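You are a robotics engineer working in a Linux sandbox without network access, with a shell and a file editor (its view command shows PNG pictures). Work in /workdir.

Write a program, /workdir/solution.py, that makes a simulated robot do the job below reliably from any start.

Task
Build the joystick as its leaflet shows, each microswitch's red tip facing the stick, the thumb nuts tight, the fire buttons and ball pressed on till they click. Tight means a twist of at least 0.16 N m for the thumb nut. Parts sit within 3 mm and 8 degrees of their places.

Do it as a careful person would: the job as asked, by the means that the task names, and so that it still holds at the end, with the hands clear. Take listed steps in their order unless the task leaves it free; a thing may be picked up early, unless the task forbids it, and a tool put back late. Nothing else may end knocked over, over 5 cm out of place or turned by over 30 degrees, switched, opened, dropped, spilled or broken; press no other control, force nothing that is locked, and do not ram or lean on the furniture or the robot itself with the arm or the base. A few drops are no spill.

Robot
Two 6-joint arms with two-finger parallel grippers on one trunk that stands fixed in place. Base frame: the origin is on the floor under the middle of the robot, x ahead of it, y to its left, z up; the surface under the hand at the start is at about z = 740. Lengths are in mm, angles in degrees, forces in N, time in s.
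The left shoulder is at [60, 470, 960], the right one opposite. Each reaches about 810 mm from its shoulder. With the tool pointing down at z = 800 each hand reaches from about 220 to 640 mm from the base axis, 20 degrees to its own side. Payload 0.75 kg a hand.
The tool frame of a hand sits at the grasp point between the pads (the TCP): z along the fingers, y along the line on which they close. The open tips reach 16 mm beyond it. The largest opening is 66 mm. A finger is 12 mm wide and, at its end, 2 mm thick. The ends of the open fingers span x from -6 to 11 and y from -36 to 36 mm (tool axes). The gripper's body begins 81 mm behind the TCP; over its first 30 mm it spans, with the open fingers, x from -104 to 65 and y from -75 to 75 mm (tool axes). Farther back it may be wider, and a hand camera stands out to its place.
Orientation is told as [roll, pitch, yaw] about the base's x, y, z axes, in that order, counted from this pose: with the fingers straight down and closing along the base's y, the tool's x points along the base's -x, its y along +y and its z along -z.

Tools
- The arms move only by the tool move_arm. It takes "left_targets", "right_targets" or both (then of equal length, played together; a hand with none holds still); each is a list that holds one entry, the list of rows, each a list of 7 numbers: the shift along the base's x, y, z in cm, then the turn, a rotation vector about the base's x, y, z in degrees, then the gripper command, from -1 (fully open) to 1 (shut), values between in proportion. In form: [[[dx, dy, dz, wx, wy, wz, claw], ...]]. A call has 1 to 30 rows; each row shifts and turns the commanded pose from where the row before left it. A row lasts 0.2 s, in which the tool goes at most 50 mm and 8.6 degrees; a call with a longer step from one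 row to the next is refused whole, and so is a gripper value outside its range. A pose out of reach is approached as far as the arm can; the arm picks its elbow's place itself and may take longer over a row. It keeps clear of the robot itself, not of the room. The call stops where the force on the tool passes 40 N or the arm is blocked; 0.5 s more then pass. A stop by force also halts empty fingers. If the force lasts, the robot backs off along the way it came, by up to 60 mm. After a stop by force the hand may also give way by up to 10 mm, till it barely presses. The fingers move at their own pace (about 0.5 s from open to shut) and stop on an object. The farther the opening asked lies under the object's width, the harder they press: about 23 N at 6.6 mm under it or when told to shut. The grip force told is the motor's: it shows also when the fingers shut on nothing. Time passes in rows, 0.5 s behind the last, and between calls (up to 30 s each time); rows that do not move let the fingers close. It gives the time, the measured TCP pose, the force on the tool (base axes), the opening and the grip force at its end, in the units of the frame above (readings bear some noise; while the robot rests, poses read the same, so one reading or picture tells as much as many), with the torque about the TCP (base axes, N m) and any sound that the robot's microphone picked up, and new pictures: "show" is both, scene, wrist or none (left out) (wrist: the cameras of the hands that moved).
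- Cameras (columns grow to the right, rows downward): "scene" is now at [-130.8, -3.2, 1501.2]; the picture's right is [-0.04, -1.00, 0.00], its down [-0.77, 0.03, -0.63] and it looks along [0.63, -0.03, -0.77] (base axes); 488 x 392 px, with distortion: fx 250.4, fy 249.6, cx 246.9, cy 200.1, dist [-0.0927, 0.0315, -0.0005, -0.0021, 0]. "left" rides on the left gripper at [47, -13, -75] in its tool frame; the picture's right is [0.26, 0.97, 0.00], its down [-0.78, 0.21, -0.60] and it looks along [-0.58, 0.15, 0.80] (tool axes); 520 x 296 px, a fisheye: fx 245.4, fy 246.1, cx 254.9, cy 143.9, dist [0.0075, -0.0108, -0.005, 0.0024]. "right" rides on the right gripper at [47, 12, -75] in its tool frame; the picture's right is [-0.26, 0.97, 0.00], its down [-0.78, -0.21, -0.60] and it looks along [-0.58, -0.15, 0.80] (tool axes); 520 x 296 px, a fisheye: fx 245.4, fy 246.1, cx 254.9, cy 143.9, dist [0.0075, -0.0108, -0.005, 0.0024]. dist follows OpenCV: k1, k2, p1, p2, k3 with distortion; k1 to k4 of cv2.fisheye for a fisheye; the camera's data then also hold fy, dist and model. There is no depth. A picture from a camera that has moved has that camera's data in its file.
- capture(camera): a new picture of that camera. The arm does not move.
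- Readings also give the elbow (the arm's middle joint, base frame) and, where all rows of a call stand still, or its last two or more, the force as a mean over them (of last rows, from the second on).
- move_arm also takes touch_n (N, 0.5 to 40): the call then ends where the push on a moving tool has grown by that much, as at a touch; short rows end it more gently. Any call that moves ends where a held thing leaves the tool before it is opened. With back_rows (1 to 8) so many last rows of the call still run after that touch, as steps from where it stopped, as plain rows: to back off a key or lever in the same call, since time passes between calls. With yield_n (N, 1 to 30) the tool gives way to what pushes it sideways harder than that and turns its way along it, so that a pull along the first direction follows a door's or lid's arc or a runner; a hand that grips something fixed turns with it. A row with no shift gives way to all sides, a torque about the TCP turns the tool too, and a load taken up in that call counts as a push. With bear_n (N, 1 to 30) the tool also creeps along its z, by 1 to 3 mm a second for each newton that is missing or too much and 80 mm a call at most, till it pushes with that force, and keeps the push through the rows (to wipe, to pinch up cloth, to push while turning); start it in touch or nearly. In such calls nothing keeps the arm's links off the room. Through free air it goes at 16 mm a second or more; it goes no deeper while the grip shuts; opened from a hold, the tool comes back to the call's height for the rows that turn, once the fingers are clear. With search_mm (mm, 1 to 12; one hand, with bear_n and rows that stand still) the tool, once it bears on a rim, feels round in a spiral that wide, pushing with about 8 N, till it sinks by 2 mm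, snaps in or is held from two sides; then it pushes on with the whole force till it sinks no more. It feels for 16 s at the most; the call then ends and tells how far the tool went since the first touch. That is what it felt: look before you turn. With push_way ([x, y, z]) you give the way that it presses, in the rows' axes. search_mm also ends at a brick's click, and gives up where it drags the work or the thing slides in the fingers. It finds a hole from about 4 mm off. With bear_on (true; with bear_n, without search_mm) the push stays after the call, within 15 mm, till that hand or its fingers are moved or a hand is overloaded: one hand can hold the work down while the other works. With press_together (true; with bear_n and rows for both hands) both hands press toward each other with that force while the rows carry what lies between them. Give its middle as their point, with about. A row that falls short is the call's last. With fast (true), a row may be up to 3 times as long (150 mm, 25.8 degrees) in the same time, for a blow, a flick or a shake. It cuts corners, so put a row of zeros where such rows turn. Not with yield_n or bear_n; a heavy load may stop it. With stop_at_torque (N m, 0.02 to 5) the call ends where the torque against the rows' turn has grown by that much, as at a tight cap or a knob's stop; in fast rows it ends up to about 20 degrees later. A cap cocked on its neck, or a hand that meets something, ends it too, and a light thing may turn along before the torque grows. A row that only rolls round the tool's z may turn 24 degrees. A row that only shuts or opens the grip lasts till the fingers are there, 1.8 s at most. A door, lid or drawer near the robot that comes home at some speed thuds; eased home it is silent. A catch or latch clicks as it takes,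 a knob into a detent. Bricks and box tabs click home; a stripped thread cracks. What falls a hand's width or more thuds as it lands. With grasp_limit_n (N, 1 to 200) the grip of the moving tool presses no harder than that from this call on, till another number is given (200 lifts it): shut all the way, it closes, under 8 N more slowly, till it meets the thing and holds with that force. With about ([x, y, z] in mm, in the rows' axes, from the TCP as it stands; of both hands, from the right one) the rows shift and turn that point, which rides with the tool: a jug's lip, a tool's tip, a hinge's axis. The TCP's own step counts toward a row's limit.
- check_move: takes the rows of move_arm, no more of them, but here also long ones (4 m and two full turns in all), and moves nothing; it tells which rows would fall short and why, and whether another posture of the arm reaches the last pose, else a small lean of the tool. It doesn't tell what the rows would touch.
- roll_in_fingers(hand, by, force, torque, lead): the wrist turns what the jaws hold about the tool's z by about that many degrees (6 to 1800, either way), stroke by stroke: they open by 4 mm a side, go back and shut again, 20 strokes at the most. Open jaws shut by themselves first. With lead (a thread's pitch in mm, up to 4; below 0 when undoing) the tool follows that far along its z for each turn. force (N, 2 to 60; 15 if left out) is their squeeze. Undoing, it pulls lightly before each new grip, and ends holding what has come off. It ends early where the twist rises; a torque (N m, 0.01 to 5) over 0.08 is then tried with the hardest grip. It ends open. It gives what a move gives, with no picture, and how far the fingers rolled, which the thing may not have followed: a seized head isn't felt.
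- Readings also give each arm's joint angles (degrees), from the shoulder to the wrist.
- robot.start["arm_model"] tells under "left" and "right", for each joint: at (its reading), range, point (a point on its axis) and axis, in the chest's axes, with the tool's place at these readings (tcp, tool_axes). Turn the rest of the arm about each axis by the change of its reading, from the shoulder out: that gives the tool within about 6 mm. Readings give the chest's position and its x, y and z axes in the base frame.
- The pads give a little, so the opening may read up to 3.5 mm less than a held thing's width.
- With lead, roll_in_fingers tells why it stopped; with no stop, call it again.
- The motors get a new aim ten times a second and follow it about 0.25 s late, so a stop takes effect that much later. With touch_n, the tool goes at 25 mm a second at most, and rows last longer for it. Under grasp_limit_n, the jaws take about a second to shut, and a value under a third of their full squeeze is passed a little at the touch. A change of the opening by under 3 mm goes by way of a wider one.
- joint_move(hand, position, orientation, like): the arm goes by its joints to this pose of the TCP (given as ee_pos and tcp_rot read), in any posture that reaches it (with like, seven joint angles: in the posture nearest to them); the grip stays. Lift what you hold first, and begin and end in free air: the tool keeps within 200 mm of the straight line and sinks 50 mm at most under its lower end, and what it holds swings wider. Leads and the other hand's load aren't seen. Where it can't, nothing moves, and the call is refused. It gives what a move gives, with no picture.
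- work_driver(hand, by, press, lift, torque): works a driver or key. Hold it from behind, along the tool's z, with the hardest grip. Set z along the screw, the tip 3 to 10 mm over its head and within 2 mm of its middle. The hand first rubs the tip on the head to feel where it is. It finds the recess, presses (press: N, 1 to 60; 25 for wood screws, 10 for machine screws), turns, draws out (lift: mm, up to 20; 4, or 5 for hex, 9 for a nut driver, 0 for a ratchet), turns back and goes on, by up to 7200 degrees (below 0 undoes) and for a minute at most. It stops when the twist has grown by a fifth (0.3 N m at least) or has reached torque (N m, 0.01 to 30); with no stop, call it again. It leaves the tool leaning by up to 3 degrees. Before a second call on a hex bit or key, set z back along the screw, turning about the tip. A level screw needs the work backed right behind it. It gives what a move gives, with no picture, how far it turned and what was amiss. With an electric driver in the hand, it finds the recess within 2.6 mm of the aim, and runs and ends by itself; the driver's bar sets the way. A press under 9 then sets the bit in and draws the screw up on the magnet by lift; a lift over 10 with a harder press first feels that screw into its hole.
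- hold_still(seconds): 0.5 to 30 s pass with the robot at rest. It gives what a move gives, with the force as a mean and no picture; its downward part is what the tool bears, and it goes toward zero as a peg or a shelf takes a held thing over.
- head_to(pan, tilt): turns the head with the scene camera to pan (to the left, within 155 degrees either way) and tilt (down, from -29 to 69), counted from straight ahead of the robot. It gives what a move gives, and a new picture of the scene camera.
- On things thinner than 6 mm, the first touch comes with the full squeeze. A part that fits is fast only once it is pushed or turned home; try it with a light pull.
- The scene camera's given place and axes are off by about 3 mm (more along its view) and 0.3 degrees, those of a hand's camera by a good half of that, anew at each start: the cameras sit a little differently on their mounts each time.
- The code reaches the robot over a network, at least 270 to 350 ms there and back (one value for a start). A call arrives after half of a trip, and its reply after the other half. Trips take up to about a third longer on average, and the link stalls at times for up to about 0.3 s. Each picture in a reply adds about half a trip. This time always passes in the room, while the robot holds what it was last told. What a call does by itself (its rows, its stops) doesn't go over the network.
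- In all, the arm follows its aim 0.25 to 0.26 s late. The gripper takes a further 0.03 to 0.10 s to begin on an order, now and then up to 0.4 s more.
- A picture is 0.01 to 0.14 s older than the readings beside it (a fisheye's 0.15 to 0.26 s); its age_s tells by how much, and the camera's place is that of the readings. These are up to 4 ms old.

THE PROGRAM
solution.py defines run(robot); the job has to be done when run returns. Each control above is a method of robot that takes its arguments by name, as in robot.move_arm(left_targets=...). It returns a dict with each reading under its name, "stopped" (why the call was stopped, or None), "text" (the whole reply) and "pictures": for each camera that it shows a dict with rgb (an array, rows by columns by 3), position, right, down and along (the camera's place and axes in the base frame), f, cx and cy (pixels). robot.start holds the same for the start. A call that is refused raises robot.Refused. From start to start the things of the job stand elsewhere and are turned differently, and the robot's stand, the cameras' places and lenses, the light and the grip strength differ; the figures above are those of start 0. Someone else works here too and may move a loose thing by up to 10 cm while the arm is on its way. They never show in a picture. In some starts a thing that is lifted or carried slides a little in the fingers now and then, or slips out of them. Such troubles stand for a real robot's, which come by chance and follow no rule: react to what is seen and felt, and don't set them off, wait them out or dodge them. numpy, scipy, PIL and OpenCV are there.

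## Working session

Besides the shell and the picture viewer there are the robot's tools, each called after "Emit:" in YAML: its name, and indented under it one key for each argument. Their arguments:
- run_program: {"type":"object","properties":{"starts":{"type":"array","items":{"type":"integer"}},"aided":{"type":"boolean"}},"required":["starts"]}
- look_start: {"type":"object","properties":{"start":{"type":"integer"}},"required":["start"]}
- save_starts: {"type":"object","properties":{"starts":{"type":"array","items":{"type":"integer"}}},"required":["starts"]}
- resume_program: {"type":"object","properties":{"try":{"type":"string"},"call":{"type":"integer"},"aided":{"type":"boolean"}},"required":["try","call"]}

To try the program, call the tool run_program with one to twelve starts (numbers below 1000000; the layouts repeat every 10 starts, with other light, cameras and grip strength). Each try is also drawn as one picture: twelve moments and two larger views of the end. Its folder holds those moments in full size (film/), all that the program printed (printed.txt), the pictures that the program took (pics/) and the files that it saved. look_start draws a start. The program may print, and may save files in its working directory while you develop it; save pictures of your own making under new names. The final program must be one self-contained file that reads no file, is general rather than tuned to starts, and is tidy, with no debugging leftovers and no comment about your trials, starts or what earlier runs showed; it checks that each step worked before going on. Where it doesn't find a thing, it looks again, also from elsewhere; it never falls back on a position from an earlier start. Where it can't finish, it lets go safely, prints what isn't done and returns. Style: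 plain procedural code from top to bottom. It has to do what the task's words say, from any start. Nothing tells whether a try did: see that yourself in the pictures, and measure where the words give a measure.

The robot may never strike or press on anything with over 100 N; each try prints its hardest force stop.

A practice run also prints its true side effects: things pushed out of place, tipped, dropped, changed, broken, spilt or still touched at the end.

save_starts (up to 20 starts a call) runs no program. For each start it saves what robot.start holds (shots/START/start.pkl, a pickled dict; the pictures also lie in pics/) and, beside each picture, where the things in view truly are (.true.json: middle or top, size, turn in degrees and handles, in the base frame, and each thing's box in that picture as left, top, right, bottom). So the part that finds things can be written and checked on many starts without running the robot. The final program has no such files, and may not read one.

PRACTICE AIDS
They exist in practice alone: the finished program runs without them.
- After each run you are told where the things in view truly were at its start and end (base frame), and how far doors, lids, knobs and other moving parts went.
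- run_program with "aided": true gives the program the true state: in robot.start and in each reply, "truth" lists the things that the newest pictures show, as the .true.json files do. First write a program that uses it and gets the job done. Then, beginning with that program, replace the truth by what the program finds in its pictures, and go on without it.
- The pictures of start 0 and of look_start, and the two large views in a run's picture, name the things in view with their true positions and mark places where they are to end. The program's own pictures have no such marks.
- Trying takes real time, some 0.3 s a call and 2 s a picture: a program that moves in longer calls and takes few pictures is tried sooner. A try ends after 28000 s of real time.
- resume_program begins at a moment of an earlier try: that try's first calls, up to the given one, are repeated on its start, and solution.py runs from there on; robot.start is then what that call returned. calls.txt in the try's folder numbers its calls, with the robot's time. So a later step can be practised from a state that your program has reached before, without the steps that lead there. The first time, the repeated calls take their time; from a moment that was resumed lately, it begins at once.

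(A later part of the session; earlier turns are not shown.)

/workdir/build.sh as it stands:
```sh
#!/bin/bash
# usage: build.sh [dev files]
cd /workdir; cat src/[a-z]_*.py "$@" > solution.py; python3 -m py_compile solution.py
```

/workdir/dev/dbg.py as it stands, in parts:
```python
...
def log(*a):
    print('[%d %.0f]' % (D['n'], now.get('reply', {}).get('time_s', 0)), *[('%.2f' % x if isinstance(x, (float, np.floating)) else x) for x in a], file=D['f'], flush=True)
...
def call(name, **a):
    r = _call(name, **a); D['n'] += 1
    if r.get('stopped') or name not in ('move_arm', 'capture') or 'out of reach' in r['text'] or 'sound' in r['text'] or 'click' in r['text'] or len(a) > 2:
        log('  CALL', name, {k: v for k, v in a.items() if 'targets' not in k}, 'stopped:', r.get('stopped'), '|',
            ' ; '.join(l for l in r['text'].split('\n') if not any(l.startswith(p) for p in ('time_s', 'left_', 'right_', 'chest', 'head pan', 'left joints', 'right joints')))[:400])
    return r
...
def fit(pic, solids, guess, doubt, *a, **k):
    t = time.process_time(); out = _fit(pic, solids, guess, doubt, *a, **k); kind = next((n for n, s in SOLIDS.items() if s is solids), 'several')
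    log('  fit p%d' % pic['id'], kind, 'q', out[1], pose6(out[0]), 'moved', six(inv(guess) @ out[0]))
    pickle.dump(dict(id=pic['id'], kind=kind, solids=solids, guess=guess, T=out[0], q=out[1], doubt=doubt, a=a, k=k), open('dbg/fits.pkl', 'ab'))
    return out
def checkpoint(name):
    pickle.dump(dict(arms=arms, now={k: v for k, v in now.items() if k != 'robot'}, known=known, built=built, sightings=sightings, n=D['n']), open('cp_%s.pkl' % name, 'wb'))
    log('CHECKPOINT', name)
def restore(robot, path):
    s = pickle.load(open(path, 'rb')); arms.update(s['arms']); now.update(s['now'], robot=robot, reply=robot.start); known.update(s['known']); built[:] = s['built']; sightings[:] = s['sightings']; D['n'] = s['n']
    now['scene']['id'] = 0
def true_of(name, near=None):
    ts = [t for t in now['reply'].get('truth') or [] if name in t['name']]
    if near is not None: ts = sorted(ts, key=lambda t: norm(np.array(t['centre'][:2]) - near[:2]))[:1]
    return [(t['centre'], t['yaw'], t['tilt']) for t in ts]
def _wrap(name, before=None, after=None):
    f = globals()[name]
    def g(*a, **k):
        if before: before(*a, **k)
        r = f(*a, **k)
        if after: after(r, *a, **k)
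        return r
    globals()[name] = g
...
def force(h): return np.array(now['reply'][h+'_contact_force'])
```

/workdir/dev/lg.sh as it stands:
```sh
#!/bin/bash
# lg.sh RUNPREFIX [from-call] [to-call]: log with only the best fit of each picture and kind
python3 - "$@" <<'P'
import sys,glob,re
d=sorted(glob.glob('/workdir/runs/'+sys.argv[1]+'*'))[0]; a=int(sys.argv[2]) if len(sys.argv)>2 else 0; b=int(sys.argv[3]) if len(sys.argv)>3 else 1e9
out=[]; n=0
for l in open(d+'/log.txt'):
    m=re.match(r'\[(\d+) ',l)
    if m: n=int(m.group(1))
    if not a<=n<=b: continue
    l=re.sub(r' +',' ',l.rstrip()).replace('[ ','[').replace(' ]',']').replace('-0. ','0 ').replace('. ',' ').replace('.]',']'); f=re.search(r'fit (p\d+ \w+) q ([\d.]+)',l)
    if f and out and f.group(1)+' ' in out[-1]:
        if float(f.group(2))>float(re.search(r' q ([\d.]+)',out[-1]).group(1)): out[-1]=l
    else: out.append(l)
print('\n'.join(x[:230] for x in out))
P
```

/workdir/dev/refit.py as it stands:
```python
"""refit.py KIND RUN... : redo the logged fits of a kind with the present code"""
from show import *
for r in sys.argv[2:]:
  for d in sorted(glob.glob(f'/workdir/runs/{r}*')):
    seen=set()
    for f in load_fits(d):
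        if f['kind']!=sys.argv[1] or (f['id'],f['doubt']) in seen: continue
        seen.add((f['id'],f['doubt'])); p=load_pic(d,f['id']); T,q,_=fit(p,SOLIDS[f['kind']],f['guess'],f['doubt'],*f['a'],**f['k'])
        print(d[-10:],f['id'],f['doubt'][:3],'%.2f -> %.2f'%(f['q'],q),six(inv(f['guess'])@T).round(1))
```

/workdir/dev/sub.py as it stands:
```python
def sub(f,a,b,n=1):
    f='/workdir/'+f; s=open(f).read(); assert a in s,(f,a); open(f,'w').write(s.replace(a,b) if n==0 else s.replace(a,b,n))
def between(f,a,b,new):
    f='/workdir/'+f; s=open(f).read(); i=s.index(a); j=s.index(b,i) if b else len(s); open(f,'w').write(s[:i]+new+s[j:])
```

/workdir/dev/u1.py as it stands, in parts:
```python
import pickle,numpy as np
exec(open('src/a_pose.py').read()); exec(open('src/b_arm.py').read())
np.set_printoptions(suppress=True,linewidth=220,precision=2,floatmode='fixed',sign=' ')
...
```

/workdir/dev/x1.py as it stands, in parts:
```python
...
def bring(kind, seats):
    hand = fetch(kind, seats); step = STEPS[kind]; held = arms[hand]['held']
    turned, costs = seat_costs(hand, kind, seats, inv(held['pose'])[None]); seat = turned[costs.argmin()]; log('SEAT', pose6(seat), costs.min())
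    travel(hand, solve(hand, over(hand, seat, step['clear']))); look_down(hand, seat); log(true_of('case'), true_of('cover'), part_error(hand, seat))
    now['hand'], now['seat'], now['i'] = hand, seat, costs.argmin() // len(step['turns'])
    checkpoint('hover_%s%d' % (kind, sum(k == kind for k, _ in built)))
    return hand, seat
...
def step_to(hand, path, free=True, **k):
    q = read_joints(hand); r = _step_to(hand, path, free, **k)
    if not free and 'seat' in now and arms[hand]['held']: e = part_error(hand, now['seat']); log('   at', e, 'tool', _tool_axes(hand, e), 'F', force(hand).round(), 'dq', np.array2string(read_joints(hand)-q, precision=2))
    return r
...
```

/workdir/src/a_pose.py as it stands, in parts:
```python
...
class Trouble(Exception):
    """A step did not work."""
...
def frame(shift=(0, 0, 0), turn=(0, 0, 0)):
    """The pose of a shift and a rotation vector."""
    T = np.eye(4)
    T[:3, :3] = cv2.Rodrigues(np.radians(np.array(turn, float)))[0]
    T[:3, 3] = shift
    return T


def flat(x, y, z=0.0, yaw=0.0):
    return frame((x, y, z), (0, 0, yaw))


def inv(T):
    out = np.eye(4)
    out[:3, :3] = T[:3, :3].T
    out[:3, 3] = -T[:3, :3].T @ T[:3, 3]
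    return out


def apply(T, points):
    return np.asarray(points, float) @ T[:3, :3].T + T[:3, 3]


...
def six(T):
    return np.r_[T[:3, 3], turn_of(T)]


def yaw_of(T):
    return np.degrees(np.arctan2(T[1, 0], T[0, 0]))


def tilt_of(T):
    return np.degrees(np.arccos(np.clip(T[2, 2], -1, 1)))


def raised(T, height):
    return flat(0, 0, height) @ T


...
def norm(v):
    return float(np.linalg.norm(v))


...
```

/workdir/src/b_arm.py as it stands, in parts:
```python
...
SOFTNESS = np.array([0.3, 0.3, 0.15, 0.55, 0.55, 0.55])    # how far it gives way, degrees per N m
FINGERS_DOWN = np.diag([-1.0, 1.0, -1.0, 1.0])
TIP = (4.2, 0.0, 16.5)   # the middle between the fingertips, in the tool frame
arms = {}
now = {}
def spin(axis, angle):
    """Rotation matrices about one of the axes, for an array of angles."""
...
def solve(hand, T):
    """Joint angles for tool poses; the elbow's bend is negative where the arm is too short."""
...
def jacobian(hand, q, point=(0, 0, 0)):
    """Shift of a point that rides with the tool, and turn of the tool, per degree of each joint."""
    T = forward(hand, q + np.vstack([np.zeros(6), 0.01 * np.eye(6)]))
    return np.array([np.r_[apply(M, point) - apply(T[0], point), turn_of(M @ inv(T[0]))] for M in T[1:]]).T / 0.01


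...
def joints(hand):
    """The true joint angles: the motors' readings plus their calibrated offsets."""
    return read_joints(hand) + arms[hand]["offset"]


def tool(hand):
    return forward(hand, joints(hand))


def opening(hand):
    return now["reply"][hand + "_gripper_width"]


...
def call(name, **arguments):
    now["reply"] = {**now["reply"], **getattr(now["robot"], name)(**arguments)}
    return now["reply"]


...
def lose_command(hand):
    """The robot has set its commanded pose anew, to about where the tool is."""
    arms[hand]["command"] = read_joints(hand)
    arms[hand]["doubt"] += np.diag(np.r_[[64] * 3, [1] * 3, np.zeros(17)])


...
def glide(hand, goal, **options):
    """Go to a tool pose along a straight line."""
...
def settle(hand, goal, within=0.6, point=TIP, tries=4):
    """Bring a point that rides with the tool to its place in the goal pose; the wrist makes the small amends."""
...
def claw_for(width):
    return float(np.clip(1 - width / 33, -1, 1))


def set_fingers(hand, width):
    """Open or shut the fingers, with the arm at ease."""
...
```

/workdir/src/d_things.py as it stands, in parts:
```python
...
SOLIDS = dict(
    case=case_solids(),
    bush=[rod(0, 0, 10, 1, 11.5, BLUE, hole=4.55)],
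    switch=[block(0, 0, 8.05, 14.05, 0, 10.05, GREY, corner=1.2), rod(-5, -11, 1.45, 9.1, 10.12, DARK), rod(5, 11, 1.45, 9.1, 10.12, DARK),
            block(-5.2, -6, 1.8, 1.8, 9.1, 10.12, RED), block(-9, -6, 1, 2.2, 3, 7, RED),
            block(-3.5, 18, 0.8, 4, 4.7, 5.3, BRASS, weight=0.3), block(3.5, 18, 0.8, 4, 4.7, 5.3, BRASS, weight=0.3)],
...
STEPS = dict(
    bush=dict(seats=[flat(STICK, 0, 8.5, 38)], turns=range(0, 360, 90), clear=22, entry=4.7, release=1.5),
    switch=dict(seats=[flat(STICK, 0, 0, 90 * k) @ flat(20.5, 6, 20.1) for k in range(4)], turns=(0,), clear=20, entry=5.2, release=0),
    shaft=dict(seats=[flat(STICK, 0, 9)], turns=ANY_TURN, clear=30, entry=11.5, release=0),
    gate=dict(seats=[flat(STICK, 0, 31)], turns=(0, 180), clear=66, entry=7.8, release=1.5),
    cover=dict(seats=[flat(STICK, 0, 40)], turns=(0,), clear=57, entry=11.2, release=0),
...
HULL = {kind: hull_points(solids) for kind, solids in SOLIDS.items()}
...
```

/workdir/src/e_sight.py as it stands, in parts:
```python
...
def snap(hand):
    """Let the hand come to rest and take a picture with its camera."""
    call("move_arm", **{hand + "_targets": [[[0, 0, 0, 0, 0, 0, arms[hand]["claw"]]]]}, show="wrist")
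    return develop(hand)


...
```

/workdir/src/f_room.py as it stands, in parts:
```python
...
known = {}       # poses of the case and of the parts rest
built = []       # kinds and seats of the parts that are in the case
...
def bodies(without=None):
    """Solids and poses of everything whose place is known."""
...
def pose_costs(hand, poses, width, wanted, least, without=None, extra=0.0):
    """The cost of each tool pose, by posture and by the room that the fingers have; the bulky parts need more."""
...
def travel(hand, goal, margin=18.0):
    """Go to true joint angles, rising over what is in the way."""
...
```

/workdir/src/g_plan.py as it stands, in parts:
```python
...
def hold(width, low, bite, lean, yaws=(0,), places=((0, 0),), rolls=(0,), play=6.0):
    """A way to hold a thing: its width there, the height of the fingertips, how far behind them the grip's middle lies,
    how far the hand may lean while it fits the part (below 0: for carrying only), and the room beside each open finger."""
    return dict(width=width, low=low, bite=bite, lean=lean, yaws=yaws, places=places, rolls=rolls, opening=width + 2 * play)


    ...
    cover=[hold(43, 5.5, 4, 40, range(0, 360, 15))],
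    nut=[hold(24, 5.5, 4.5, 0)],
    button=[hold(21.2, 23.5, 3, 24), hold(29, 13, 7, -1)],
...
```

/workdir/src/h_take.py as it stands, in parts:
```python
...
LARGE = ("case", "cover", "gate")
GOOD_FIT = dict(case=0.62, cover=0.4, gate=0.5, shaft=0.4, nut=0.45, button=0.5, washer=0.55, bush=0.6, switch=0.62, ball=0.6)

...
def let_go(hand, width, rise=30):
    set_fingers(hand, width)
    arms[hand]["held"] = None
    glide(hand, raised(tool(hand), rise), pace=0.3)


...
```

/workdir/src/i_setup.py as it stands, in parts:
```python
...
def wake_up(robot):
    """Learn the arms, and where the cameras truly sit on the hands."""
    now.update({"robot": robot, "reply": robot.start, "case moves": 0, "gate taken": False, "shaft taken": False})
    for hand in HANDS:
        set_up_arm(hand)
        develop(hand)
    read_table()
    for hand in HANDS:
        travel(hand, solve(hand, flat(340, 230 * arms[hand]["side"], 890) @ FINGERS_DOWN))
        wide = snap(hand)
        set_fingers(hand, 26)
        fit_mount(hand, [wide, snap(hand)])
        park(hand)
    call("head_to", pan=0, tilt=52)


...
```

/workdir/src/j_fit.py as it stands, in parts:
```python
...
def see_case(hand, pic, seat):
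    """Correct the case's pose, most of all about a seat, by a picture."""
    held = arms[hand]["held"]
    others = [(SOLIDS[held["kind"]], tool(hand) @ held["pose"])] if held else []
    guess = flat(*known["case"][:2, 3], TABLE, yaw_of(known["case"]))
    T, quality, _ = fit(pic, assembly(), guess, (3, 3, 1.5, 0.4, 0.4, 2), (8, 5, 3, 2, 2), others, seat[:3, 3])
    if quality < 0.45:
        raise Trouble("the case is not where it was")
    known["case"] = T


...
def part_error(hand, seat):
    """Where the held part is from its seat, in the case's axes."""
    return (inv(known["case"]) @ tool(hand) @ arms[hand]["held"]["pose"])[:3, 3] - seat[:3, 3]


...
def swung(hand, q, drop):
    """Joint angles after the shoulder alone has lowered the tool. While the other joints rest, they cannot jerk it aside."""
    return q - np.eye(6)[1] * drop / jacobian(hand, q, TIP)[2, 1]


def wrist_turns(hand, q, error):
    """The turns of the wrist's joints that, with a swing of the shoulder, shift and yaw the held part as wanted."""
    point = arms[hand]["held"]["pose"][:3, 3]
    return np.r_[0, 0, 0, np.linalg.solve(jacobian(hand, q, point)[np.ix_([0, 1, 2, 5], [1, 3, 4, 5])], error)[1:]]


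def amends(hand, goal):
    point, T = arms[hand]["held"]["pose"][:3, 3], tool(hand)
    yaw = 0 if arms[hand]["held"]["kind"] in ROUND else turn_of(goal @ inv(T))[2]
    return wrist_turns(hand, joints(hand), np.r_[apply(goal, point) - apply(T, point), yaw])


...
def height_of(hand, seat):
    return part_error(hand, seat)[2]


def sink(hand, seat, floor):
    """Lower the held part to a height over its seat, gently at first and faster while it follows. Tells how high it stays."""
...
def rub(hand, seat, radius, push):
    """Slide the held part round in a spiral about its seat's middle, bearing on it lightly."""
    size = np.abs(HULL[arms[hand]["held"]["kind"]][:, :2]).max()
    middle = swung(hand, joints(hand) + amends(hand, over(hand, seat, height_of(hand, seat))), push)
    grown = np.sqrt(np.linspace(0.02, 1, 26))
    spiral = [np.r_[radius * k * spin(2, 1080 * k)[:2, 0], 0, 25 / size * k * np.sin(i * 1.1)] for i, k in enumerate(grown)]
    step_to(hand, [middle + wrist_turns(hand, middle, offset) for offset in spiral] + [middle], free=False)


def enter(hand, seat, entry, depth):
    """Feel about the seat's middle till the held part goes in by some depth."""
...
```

```bash
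cd /workdir/dev && python3 - <<'P'
from sub import *
sub('src/h_take.py','nut=0.45','nut=0.62')
sub('src/g_plan.py','nut=[hold(24, 5.5, 4.5, 0)]','nut=[hold(24, 5, 4.5, 0, places=((-3.6, 0),)), hold(24, 5, 4.5, -1)]')
sub('dev/x1.py',"log(true_of('case'), true_of('cover'), part_error(hand, seat))","log('hover', part_error(hand, seat), 'in hand', held['pose'][:3, 3])")
P
cat > r7.py <<'P'
def run(robot):
    try:
        restore(robot, '/workdir/runs/028_start8/cp_cover1.pkl'); seats = list(STEPS['nut']['seats'])
        hand, seat = bring('nut', seats)
        try: enter(hand, seat, STEPS['nut']['entry'], 1.0)
        except Trouble as e: log(e); return
        sink(hand, seat, 0); checkpoint('nut_on'); snap(hand); log('NUT', true_of('nut', known['case'][:3, 3]), now['reply'].keys())
        for i in range(3):
            r = call('roll_in_fingers', hand=hand, by=1200, force=15, torque=0.22, lead=0.8); log('rolled', part_error(hand, seat), opening(hand), joints(hand))
            lose_command(hand); arms[hand]['claw'] = claw_for(opening(hand)); snap(hand); log('NUT', true_of('joystick case'), true_of('nut', known['case'][:3, 3]))
    except Exception as e: log(traceback.format_exc())
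P
cd ..; ./build.sh dev/dbg.py dev/x1.py dev/r7.py
cat > dev/last.sh <<'P'
#!/bin/bash
# last.sh PATTERN [from] : lines of the newest run's log
cd /workdir; R=$(ls runs | tail -1); echo $R; dev/lg.sh $R ${2:-0} | grep -E "$1|Error|Trouble" | sed 's/dq.*//;s/tool \[[^]]*\] //' | cut -c1-${3:-220}
P
chmod +x dev/last.sh
```

```text
(no output)
```

Emit:
resume_program:
  try: "028_start8"
  call: 507
  aided: true

```text
start 8: the program ran to its end; ended at 1251 s after 50 calls; force stops 0; side effects: none; picture: runs/030_start8/film.png
truly, at the start (base frame, mm): joystick case middle [430.0, 142.0, 765.0], turned 15.0 degrees; centring bush middle [591.0, 205.0, 746.0], turned 50.0 degrees; microswitch middle [646.0, 222.0, 745.0], turned 170.0 degrees; microswitch middle [487.0, 357.0, 745.0], turned -160.0 degrees; microswitch middle [407.0, 321.0, 745.0], turned -109.0 degrees; microswitch middle [419.0, 514.0, 745.0], turned -97.0 degrees; stick shaft middle [640.0, 346.0, 788.0], turned -56.0 degrees; gate plate middle [607.0, 324.0, 761.0], turned -56.0 degrees; joystick cover middle [593.0, -184.0, 747.0], turned -92.0 degrees; dust washer middle [449.0, -224.0, 745.0], turned -133.0 degrees; thumb nut middle [538.0, -27.0, 747.0], turned -54.0 degrees; fire button middle [403.0, -129.0, 754.0], turned 141.0 degrees; thumb nut middle [582.0, 107.0, 747.0], turned -131.0 degrees; fire button middle [375.0, 26.0, 754.0], turned 135.0 degrees; ball top middle [469.0, -141.0, 756.0], turned -98.0 degrees; eight keycap middle [480.0, -318.0, 746.0], turned -105.0 degrees
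truly, at the end (base frame, mm): joystick case middle [284.0, -33.0, 765.0], turned -88.0 degrees; centring bush middle [283.0, -15.0, 754.0], turned 123.0 degrees; microswitch middle [294.0, -34.0, 765.0], turned -88.0 degrees; microswitch middle [265.0, -26.0, 765.0], turned -178.0 degrees; microswitch middle [273.0, 4.0, 765.0], turned 92.0 degrees; stick shaft middle [283.0, -15.0, 788.0], turned 153.0 degrees; joystick cover middle [284.0, -33.0, 787.0], turned -88.0 degrees; thumb nut middle [282.0, 46.0, 797.0], turned -60.0 degrees; fire button middle [403.0, -129.0, 754.0], turned 141.0 degrees; fire button middle [375.0, 26.0, 754.0], turned 135.0 degrees; parts rest middle [621.0, 335.0, 749.0], turned -56.0 degrees
```

```bash
cd /workdir && dev/last.sh " at \[|NUT|CALL|rolled|hover|TAKE|not go" 0 400 | head -50
```

```text
030_start8
[511 1045] TAKE right nut cost 1.6 tilt 24 at [535.5 -35.9 740 0 45.2] q [42 -21 46 2 42 -4] to [425 -45 740 0 0]
[528 1087] TAKE right nut cost 0.0 tilt 0 at [423.5 -44.7 740 0 -179.9] q [50 -23 45 0 67 -131]
[541 1120] hover [-2.5 1 24.3] in hand [1.7 -0.5 20.4]
[541 1120] CHECKPOINT hover_nut0
[546 1129] at [0 0.2 7.2] F [-3 -5 2] 
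[547 1136] at [0.4 0.1 5.7] F [4 9 8] 
[548 1142] at [0.5 0 5.7] F [-6 -15 3] 
[549 1144] at [0.4 0.1 5.7] F [-7 -20 5] 
[550 1145] at [0.3 0.1 5.7] F [-8 -18 6] 
[551 1146] NUT [([283.0, 46.0, 797.0], 2.0, 0)] dict_keys(['stopped', 'text', 'time_s', 'left_ee_pos', 'left_tcp_rot', 'left_contact_force', 'left_mean force', 'left_wrist_torque', 'left_gripper_width', 'left_grip_force', 'left_jo
[552 1172] CALL roll_in_fingers {'hand': 'right', 'by': 1200, 'force': 15, 'torque': 0.22, 'lead': 0.8} stopped: the arm has no room for the strokes | fingers rolled: 29.0 ; strokes: 3 ; stopped: the arm has no room for the stroke
[552 1172] rolled [1.6 -0.9 12.2] 22.80 [66.8 -27 43.2 -0.7 75.4 135.9]
[553 1174] NUT [([284.0, -33.0, 766.0], -88.0, 0)] [([281.0, 45.0, 798.0], -25.0, 0)]
[554 1208] CALL roll_in_fingers {'hand': 'right', 'by': 1200, 'force': 15, 'torque': 0.22, 'lead': 0.8} stopped: the arm has no room for the strokes | fingers rolled: 32.0 ; strokes: 3 ; stopped: the arm has no room for the stroke
[554 1208] rolled [1.9 -1.8 12.1] 23.30 [66.6 -27.1 43.4 -0.1 75.5 150.7]
[555 1210] NUT [([284.0, -33.0, 765.0], -88.0, 0)] [([281.0, 46.0, 797.0], -58.0, 0)]
[556 1250] CALL roll_in_fingers {'hand': 'right', 'by': 1200, 'force': 15, 'torque': 0.22, 'lead': 0.8} stopped: the force on the tool changed by as much as was asked; the commanded pose is now the measured one | stopped: the forc
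[556 1250] rolled [4.6 -0.7 9.6] 65.90 [66.4 -26.2 42.2 0.1 77.1 175.5]
[557 1251] NUT [([284.0, -33.0, 765.0], -88.0, 0)] [([282.0, 46.0, 797.0], -60.0, 0)]
```

```bash
cd /workdir/dev && cat > r7.py <<'P'
def run(robot):
    try:
        restore(robot, '/workdir/runs/030_start8/cp_nut_on.pkl'); hand, seat = now['hand'], now['seat']; del now['seat']; height = 5.7; extra = 0
        for i in range(20):
            q = swung(hand, joints(hand), 1.0); q0 = q[5]; q[5] = min(q[5] + 220, 165)
            ok = step_to(hand, q, free=False, stop_at_torque=0.2 + 0.15 * extra)
            log('STROKE', ok, round(joints(hand)[5] - q0), np.array2string(np.array(now['reply'][hand + '_wrist_torque']), precision=2), force(hand), opening(hand), apply(inv(known['case']), tool(hand)[:3, 3]) - seat[:3, 3])
            set_fingers(hand, 34); arms[hand]['held'] = None
            q = joints(hand); q[5] = -110; step_to(hand, q); pic = snap(hand); see_case(hand, pic, seat)
            T, quality, _ = fit(pic, SOLIDS['nut'], known['case'] @ flat(0, 0, height) @ seat, (.7, .7, 1.5, .5, .5, 1), (4, 3, 2, 2), bodies()); height = (inv(known['case'] @ seat) @ T)[2, 3]
            log('NUT', quality, (inv(known['case'] @ seat) @ T)[:3, 3], true_of('joystick case'), true_of('nut', known['case'][:3, 3]))
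            goal = flat(*apply(known['case'] @ seat, (0, 0, height + 21.5)), yaw_of(tool(hand) @ FINGERS_DOWN)) @ FINGERS_DOWN
            settle(hand, goal, 0.7, (0, 0, 12)); set_fingers(hand, 0)
            extra += not ok
            if extra > 3: break
    except Exception as e: log(traceback.format_exc())
P
cd ..; ./build.sh dev/dbg.py dev/x1.py dev/r7.py
```

```text
(no output)
```

Emit:
resume_program:
  try: "030_start8"
  call: 550
  aided: true

```text
start 8: the program ran to its end; ended at 1466 s after 109 calls; force stops 0; side effects: none; picture: runs/031_start8/film.png
truly, at the start (base frame, mm): joystick case middle [430.0, 142.0, 765.0], turned 15.0 degrees; centring bush middle [591.0, 205.0, 746.0], turned 50.0 degrees; microswitch middle [646.0, 222.0, 745.0], turned 170.0 degrees; microswitch middle [487.0, 357.0, 745.0], turned -160.0 degrees; microswitch middle [407.0, 321.0, 745.0], turned -109.0 degrees; microswitch middle [419.0, 514.0, 745.0], turned -97.0 degrees; stick shaft middle [640.0, 346.0, 788.0], turned -56.0 degrees; gate plate middle [607.0, 324.0, 761.0], turned -56.0 degrees; joystick cover middle [593.0, -184.0, 747.0], turned -92.0 degrees; dust washer middle [449.0, -224.0, 745.0], turned -133.0 degrees; thumb nut middle [538.0, -27.0, 747.0], turned -54.0 degrees; fire button middle [403.0, -129.0, 754.0], turned 141.0 degrees; thumb nut middle [582.0, 107.0, 747.0], turned -131.0 degrees; fire button middle [375.0, 26.0, 754.0], turned 135.0 degrees; ball top middle [469.0, -141.0, 756.0], turned -98.0 degrees; eight keycap middle [480.0, -318.0, 746.0], turned -105.0 degrees
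truly, at the end (base frame, mm): joystick case middle [253.0, -38.0, 765.0], turned -82.0 degrees; joystick cover middle [253.0, -38.0, 787.0], turned -82.0 degrees; thumb nut middle [243.0, 40.0, 791.0], turned -90.0 degrees; fire button middle [403.0, -129.0, 754.0], turned 141.0 degrees; fire button middle [375.0, 26.0, 754.0], turned 135.0 degrees; parts rest middle [621.0, 335.0, 749.0], turned -56.0 degrees
```

```bash
cd /workdir && dev/last.sh "STROKE|NUT|stopped: [^N]|sound" 0 170 | sed 's/\.0//g' | head -50
```

```text
031_start8
[551 1147] STROKE True 24 [-0.12 0.3 06] [0.4 -1.2 5.8] 22.10 [1.2 0.1 26.9]
[556 1159] NUT 0.77 [-0.5 -0.3 4.2] [([285, -33, 765], -88, 0)] [([282, 46, 797], -21, 0)]
[562 1177] STROKE True 220 [-0.43 0.16 0.1] [4.6 11.3 7.8] 22.20 [-0.8 1.4 25.8]
[565 1186] NUT 0.79 [-0.3 -0.6 3.2] [([285, -32, 765], -89, 0)] [([283, 47, 797], 122, 0)]
[570 1202] STROKE True 220 [04 -01 09] [1.9 3.8 9.8] 22.90 [2.9 -0.5 23.8]
[573 1210] NUT 0.82 [-0.2 -0.2 3.3] [([283, -34, 765], -88, 0)] [([280, 45, 796], -96, 0)]
[579 1228] STROKE True 220 [-04 08 05] [2.6 4.9 8.1] 22.80 [2.5 -0.6 22.7]
[582 1237] NUT 0.89 [-0.3 -0.4 2.3] [([281, -35, 765], -87, 0)] [([277, 44, 796], 43, 0)]
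[586 1251] STROKE True 220 [-0.24 04 09] [4.5 8.3 7.3] 22.20 [0.8 0.3 22.7]
[589 1260] NUT 0.86 [-0.4 -0.4 1.7] [([280, -35, 765], -87, 0)] [([276, 43, 795], -177, 0)]
[593 1276] STROKE True 220 [-0.5 0.14 09] [6.2 10.3 10] 22.40 [2.5 -0.6 21.6]
[596 1285] NUT 0.81 [-0.4 -0.3 1.2] [([278, -37, 765], -86, 0)] [([273, 42, 794], -35, 0)]
[600 1297] STROKE True 220 [-07 03 0.11] [0.7 -0.7 6.7] 22.50 [1.3 0.9 22.3]
[603 1306] NUT 0.91 [-0.3 -0.3 0.5] [([278, -37, 765], -86, 0)] [([272, 41, 794], 105, 0)]
[609 1320] STROKE True 219 [-0.51 0.17 0.11] [5.5 12.5 9.9] 22.10 [0.4 1 20.4]
[612 1328] NUT 0.83 [-0.6 -0.1 0.1] [([277, -37, 765], -86, 0)] [([271, 42, 793], -116, 0)]
[615 1338] STROKE True 220 [-02 06 06] [2.2 2.4 6.7] 22.50 [1.2 -0.3 21.6]
[618 1347] NUT 0.89 [-0.4 -0.1 -0.8] [([275, -38, 765], -86, 0)] [([269, 41, 793], 28, 0)]
[623 1362] STROKE True 219 [-09 -06 0.13] [2 3.4 10] 22.80 [2.4 0.3 19.6]
[626 1371] NUT 0.91 [-0.4 -0.2 -1.3] [([274, -39, 765], -85, 0)] [([267, 39, 792], 169, 0)]
[632 1388] CALL move_arm {'stop_at_torque': 0.2} stopped: stopped in row 24 (right hand): the torque grew by the amount asked; the commanded pose is now the measured one 
[632 1388] STROKE False 176 [0.26 -0.16 -0.18] [-2.6 -5.2 -0.3] 22.40 [0.5 1.3 18.5]
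[635 1396] NUT 0.94 [-0.1 0 -1.8] [([274, -40, 765], -85, 0)] [([267, 39, 791], -11, 0)]
[639 1408] STROKE True 219 [-06 0.13 0.24] [6.9 -2.9 10.1] 200 [10.3 10.9 17.1]
[642 1417] NUT 0.89 [-0.2 0 -1.6] [([269, -40, 765], -89, 0)] [([267, 39, 791], -67, 0)]
[647 1432] STROKE True 218 [-0.7 0.34 0.45] [6.9 13.5 7.9] 22.40 [0.7 2.3 16.6]
[650 1441] NUT 0.89 [-0.1 -0.4 -1.9] [([267, -40, 765], -90, 0)] [([267, 39, 791], -79, 0)]
[656 1457] CALL move_arm {'stop_at_torque': 0.35} stopped: stopped in row 28 (right hand): the held thing left the tool; the commanded pose is now the measured one | stop
[656 1457] STROKE False 215 [05 -0.12 01] [-1.6 -3.5 -0.6] 00 [5.3 10.7 16.6]
 raise Trouble("the case is not where it was")
<run_path>.Trouble: the case is not where it was
```

```bash
cd /workdir/dev
cat > ../src/k_finish.py <<'P'
# ------------------------------------------------------------------------- bringing a part home

def see_fitted(hand, kind, seat, height=0.0):
    """Look at a part that has been let go near its seat. Gives its pose from there, or None if it is not to be seen."""
    pic = snap(hand)
    if kind == "cover":
        built.append((kind, seat))
        try:
            see_case(hand, pic, seat)
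        finally:
            built.pop()
    else:
        see_case(hand, pic, seat)
    home, others = known["case"] @ seat, bodies()
    T, quality, _ = fit(pic, SOLIDS[kind], raised(home, height), (1, 1, 2, 1, 1, 1), (6, 4, 3, 2, 2), others)
    for lift in (2, 6):
        askew, better, _ = fit(pic, SOLIDS[kind], raised(home, height + lift), (4, 4, 3, 15, 15, 8), (10, 8, 6, 4, 3, 2, 2), others)
        if better > quality + 0.1:
            T, quality = askew, better - 0.1
    return inv(home) @ T if quality > 0.7 * GOOD_FIT[kind] else None


def upright_over(hand, point, width, prefer=None):
    """The best tool pose with the fingers straight down and their tips at a point."""
    poses = np.array([flat(*point, yaw) @ FINGERS_DOWN @ frame(-np.array(TIP)) for yaw in range(0, 360, 15)])
    roll = joints(hand)[5] if prefer is None else prefer
    cost = pose_costs(hand, flat(0, 0, 3) @ poses, width, 3, -2, extra=np.abs(solve(hand, poses)[:, 5] - roll) / 100)
    if not np.isfinite(cost.min()):
        raise Trouble("a part in the case is out of reach")
    return poses[cost.argmin()]


def touch_top(hand, point, width):
    """Set the fingertips, that far apart, on a point from above."""
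    goal = upright_over(hand, point, width)
    glide(hand, raised(tool(hand), max(0, goal[2, 3] + 12 - tool(hand)[2, 3])))
    arms[hand]["claw"] = claw_for(width)
    travel(hand, solve(hand, raised(goal, 7)), margin=2)
    settle(hand, raised(goal, 7))
    glide(hand, raised(goal, -2.5), pace=0.1, free=False)


def bear(hand, force):
    """Push straight down with about that force."""
    q = joints(hand)
    step_to(hand, q - 0.0573 * force * SOFTNESS * jacobian(hand, q, TIP)[2], pace=0.15, free=False)


def tamp(hand, kind, seat, pose):
    """Stir a part that lies askew toward the middle of its seat, with the shut fingers on its top."""
    top = np.array([0, 0, HULL[kind][:, 2].max()])
    start, end = apply(known["case"] @ seat @ pose, top), apply(known["case"] @ seat, top)
    touch_top(hand, start, 0)
    middle = swung(hand, joints(hand), 2.5)
    there = end[:2] - apply(tool(hand), TIP)[:2]
    spots = [there * k for k in np.linspace(0, 1, 6)] + [there + 1.6 * spin(2, angle)[:2, 0] for angle in range(0, 720, 40)] + [there]
    step_to(hand, [middle + wrist_turns(hand, middle, np.r_[spot, 0, 0], TIP) for spot in spots], free=False)
    bear(hand, 5)
    glide(hand, raised(tool(hand), 30), pace=0.3)
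    set_fingers(hand, 60)


def press_till_click(hand):
    """Push harder and harder on what is under the fingers. Tells whether it clicked."""
    for force in (8, 14, 20, 26, 32):
        bear(hand, force)
        if now["clicks"]:
            return True
    return False


def screw_down(hand, seat):
    """Turn the nut that is held on its stud, stroke by stroke, till a twist of 0.2 N m has stopped it."""
    height, tight = height_of(hand, seat), False
    for _ in range(24):
        q = swung(hand, joints(hand), 1.0)
        q[5] = min(q[5] + (35 if tight else 110 if height < -0.7 else 220), 165)
        stopped = not step_to(hand, q, free=False, stop_at_torque=0.25 if tight else 0.2) and "torque" in now["reply"]["stopped"]
        set_fingers(hand, 36)
        arms[hand]["held"] = None
        step_to(hand, np.r_[joints(hand)[:5], -110])
        pose = see_fitted(hand, "nut", seat, height)
        if pose is None or norm(pose[:2, 3]) > 3 or tilt_of(pose) > 12:
            raise Trouble("the nut has come off its stud")
        height = max(pose[2, 3], -2)
        if tight:
            return
        tight = stopped and height < 1.5
        goal = flat(*apply(known["case"] @ seat, (0, 0, height + 22)), yaw_of(tool(hand) @ FINGERS_DOWN)) @ FINGERS_DOWN
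        settle(hand, goal @ flat(-0.6, 0), 0.6, (0, 0, 12))
        set_fingers(hand, 0)
    raise Trouble("the nut does not get tight")


P
python3 - <<'P'
from sub import *
f='src/j_fit.py'
sub(f,'''def wrist_turns(hand, q, error):
    """The turns of the wrist's joints that, with a swing of the shoulder, shift and yaw the held part as wanted."""
    point = arms[hand]["held"]["pose"][:3, 3]
''','''def wrist_turns(hand, q, error, point):
    """The turns of the wrist's joints that, with a swing of the shoulder, shift a point and yaw the tool as wanted."""
''')
sub(f,'apply(T, point), yaw])','apply(T, point), yaw], point)')
sub(f,'wrist_turns(hand, middle, offset) for','wrist_turns(hand, middle, offset, held["pose"][:3, 3]) for')
sub(f,'''    size = np.abs(HULL[arms[hand]["held"]["kind"]][:, :2]).max()
''','''    held = arms[hand]["held"]
    size = np.abs(HULL[held["kind"]][:, :2]).max()
''')
open('/workdir/'+f,'a').write('\n\n')
sub('src/b_arm.py','''**arguments)}
    return''','''**arguments)}
    now["clicks"] += "click" in now["reply"]["text"]
    return''')
sub('src/i_setup.py','"case moves": 0,','"case moves": 0, "clicks": 0,')
sub('dev/dbg.py',"now['scene']['id'] = 0","now['scene']['id'] = 0; now.setdefault('clicks', 0)")
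sub('dev/dbg.py',"or len(a) > 2:","or name == 'x':")
P
cat > r7.py <<'P'
def done(kind, seats):
    built.append((kind, seats.pop(now['i']))); checkpoint('%s%d' % (kind, sum(k == kind for k, _ in built))); now.pop('seat', 0)
_wrap('see_fitted', None, lambda r, h, k, *a: log('FITTED', k, None if r is None else six(r), true_of(k, known['case'][:3, 3] + known['case'][:3, :3] @ a[0][:3, 3])))
_wrap('bear', None, lambda r, h, f: log('BEAR', f, force(h), apply(inv(known['case']) @ tool(h), TIP), now['clicks']))
def run(robot):
    try:
        restore(robot, '/workdir/runs/030_start8/cp_nut_on.pkl'); seats = list(STEPS['nut']['seats'])
        screw_down(now['hand'], now['seat']); glide(now['hand'], raised(tool(now['hand']), 30)); done('nut', seats)
        seats = list(STEPS['button']['seats'])
        for i in range(2):
            hand, seat = bring('button', seats); enter(hand, seat, 17.5, 3); sink(hand, seat, 0); now['clicks'] = 0
            if i == 0: press_till_click(hand)
            let_go(hand, 40); pose = see_fitted(hand, 'button', seat, 0)
            if not now['clicks']: touch_top(hand, apply(known['case'] @ seat @ pose, (0, 0, 29)), 0); press_till_click(hand); glide(hand, raised(tool(hand), 30)); set_fingers(hand, 60); see_fitted(hand, 'button', seat)
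            done('button', seats)
        seats = list(STEPS['washer']['seats']); hand, seat = bring('washer', seats); enter(hand, seat, 34, 3); sink(hand, seat, 0); let_go(hand, 40); see_fitted(hand, 'washer', seat); done('washer', seats)
        seats = list(STEPS['ball']['seats']); hand, seat = bring('ball', seats); enter(hand, seat, 11, 2); sink(hand, seat, 0); now['clicks'] = 0; checkpoint('ball_on'); press_till_click(hand); let_go(hand, 55); see_fitted(hand, 'ball', seat)
    except Exception as e: log(traceback.format_exc())
P
cd ..; ./build.sh dev/dbg.py dev/x1.py dev/r7.py
```

```text
(no output)
```

Emit:
resume_program:
  try: "030_start8"
  call: 550
  aided: true

```text
start 8: the program ran to its end; ended at 1505 s after 143 calls; force stops 0; side effects: js nut0 is still touched; picture: runs/032_start8/film.png
truly, at the start (base frame, mm): joystick case middle [430.0, 142.0, 765.0], turned 15.0 degrees; centring bush middle [591.0, 205.0, 746.0], turned 50.0 degrees; microswitch middle [646.0, 222.0, 745.0], turned 170.0 degrees; microswitch middle [487.0, 357.0, 745.0], turned -160.0 degrees; microswitch middle [407.0, 321.0, 745.0], turned -109.0 degrees; microswitch middle [419.0, 514.0, 745.0], turned -97.0 degrees; stick shaft middle [640.0, 346.0, 788.0], turned -56.0 degrees; gate plate middle [607.0, 324.0, 761.0], turned -56.0 degrees; joystick cover middle [593.0, -184.0, 747.0], turned -92.0 degrees; dust washer middle [449.0, -224.0, 745.0], turned -133.0 degrees; thumb nut middle [538.0, -27.0, 747.0], turned -54.0 degrees; fire button middle [403.0, -129.0, 754.0], turned 141.0 degrees; thumb nut middle [582.0, 107.0, 747.0], turned -131.0 degrees; fire button middle [375.0, 26.0, 754.0], turned 135.0 degrees; ball top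 middle [469.0, -141.0, 756.0], turned -98.0 degrees; eight keycap middle [480.0, -318.0, 746.0], turned -105.0 degrees
truly, at the end (base frame, mm): joystick case middle [264.0, -55.0, 765.0], turned -103.0 degrees; stick shaft middle [268.0, -37.0, 788.0], turned 139.0 degrees; gate plate middle [268.0, -37.0, 774.0], turned -103.0 degrees; joystick cover middle [264.0, -54.0, 787.0], turned -103.0 degrees; thumb nut middle [282.0, 22.0, 791.0], turned -45.0 degrees; fire button middle [375.0, 26.0, 754.0], turned 135.0 degrees; parts rest middle [621.0, 335.0, 749.0], turned -56.0 degrees
```

```bash
cd /workdir && dev/last.sh "FITTED|BEAR|CALL|TAKE| at \[" 0 190 | sed 's/\.0,/,/g' | head -70
```

```text
032_start8
[551 1147] at [-0.5 -0.2 6.6] F [0 -1 6] 
[552 1148] at [-0.4 -0.2 6.8] F [4 11 -0] 
[556 1159] FITTED nut [-0.7 -0.5 3.8 0 0.6 0] [([282, 46, 797.0], -21, 0)]
[565 1184] FITTED nut [-0.5 -0.2 3.4 0.5 0.1 0] [([281, 46, 797.0], 121, 0)]
[572 1208] FITTED nut [-0.5 -0.2 2.9 0.2 0.2 0] [([280, 45, 796.0], -99, 0)]
[581 1233] FITTED nut [-0.3 -0.5 2.2 0.4 -0.1 0] [([278, 43, 796.0], 40, 0)]
[590 1261] FITTED nut [-0.4 -0.3 1.7 0.4 -0.1 0] [([278, 43, 795.0], -178, 0)]
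[599 1287] FITTED nut [-0.4 -0.4 0.9 0.5 0.1 0] [([275, 43, 794.0], -37, 0)]
[608 1311] FITTED nut [-0.3 -0.5 0.3 0.2 0.1 0] [([273, 41, 794.0], 103, 0)]
[615 1334] FITTED nut [-0.5 -0.4 -0.2 0.4 0.2 0] [([271, 40, 793.0], -117, 0)]
[624 1361] FITTED nut [-0.3 -0.3 -0.9 0.6 0.1 0] [([271, 41, 793.0], 25, 0)]
[632 1379] FITTED nut [-0.2 -0.4 -1.1 0.5 -0.1 0] [([270, 40, 792.0], -85, 0)]
[641 1398] FITTED nut [0.1 -0.5 -1.5 0.5 -0.1 0] [([270, 40, 792.0], 167, 0)]
[650 1416] FITTED nut [-0.1 -0.2 -1.4 0.4 0.3 0] [([270, 42, 792.0], 54, 0)]
[658 1433] FITTED nut [-0.2 -0.1 -1.4 0.4 0.1 0] [([270, 42, 791.0], -25, 0)]
[666 1450] FITTED nut [-0.1 -0.2 -1.6 0.5 0.2 0] [([271, 40, 791.0], -28, 0)]
[675 1468] FITTED nut [-0.3 -0.3 -1.3 0.3 0.4 -0] [([272, 43, 791.0], -32, 0)]
[684 1487] FITTED nut [-0.1 -0.2 -1.6 0.3 0.2 0] [([273, 43, 791.0], -34, 0)]
[690 1498] CALL move_arm {'stop_at_torque': 0.2} stopped: stopped in row 16 (right hand): the held thing left the tool; the commanded pose is now the measured one | stopped in row 16 (right 
 raise Trouble("the case is not where it was")
<run_path>.Trouble: the case is not where it was
```

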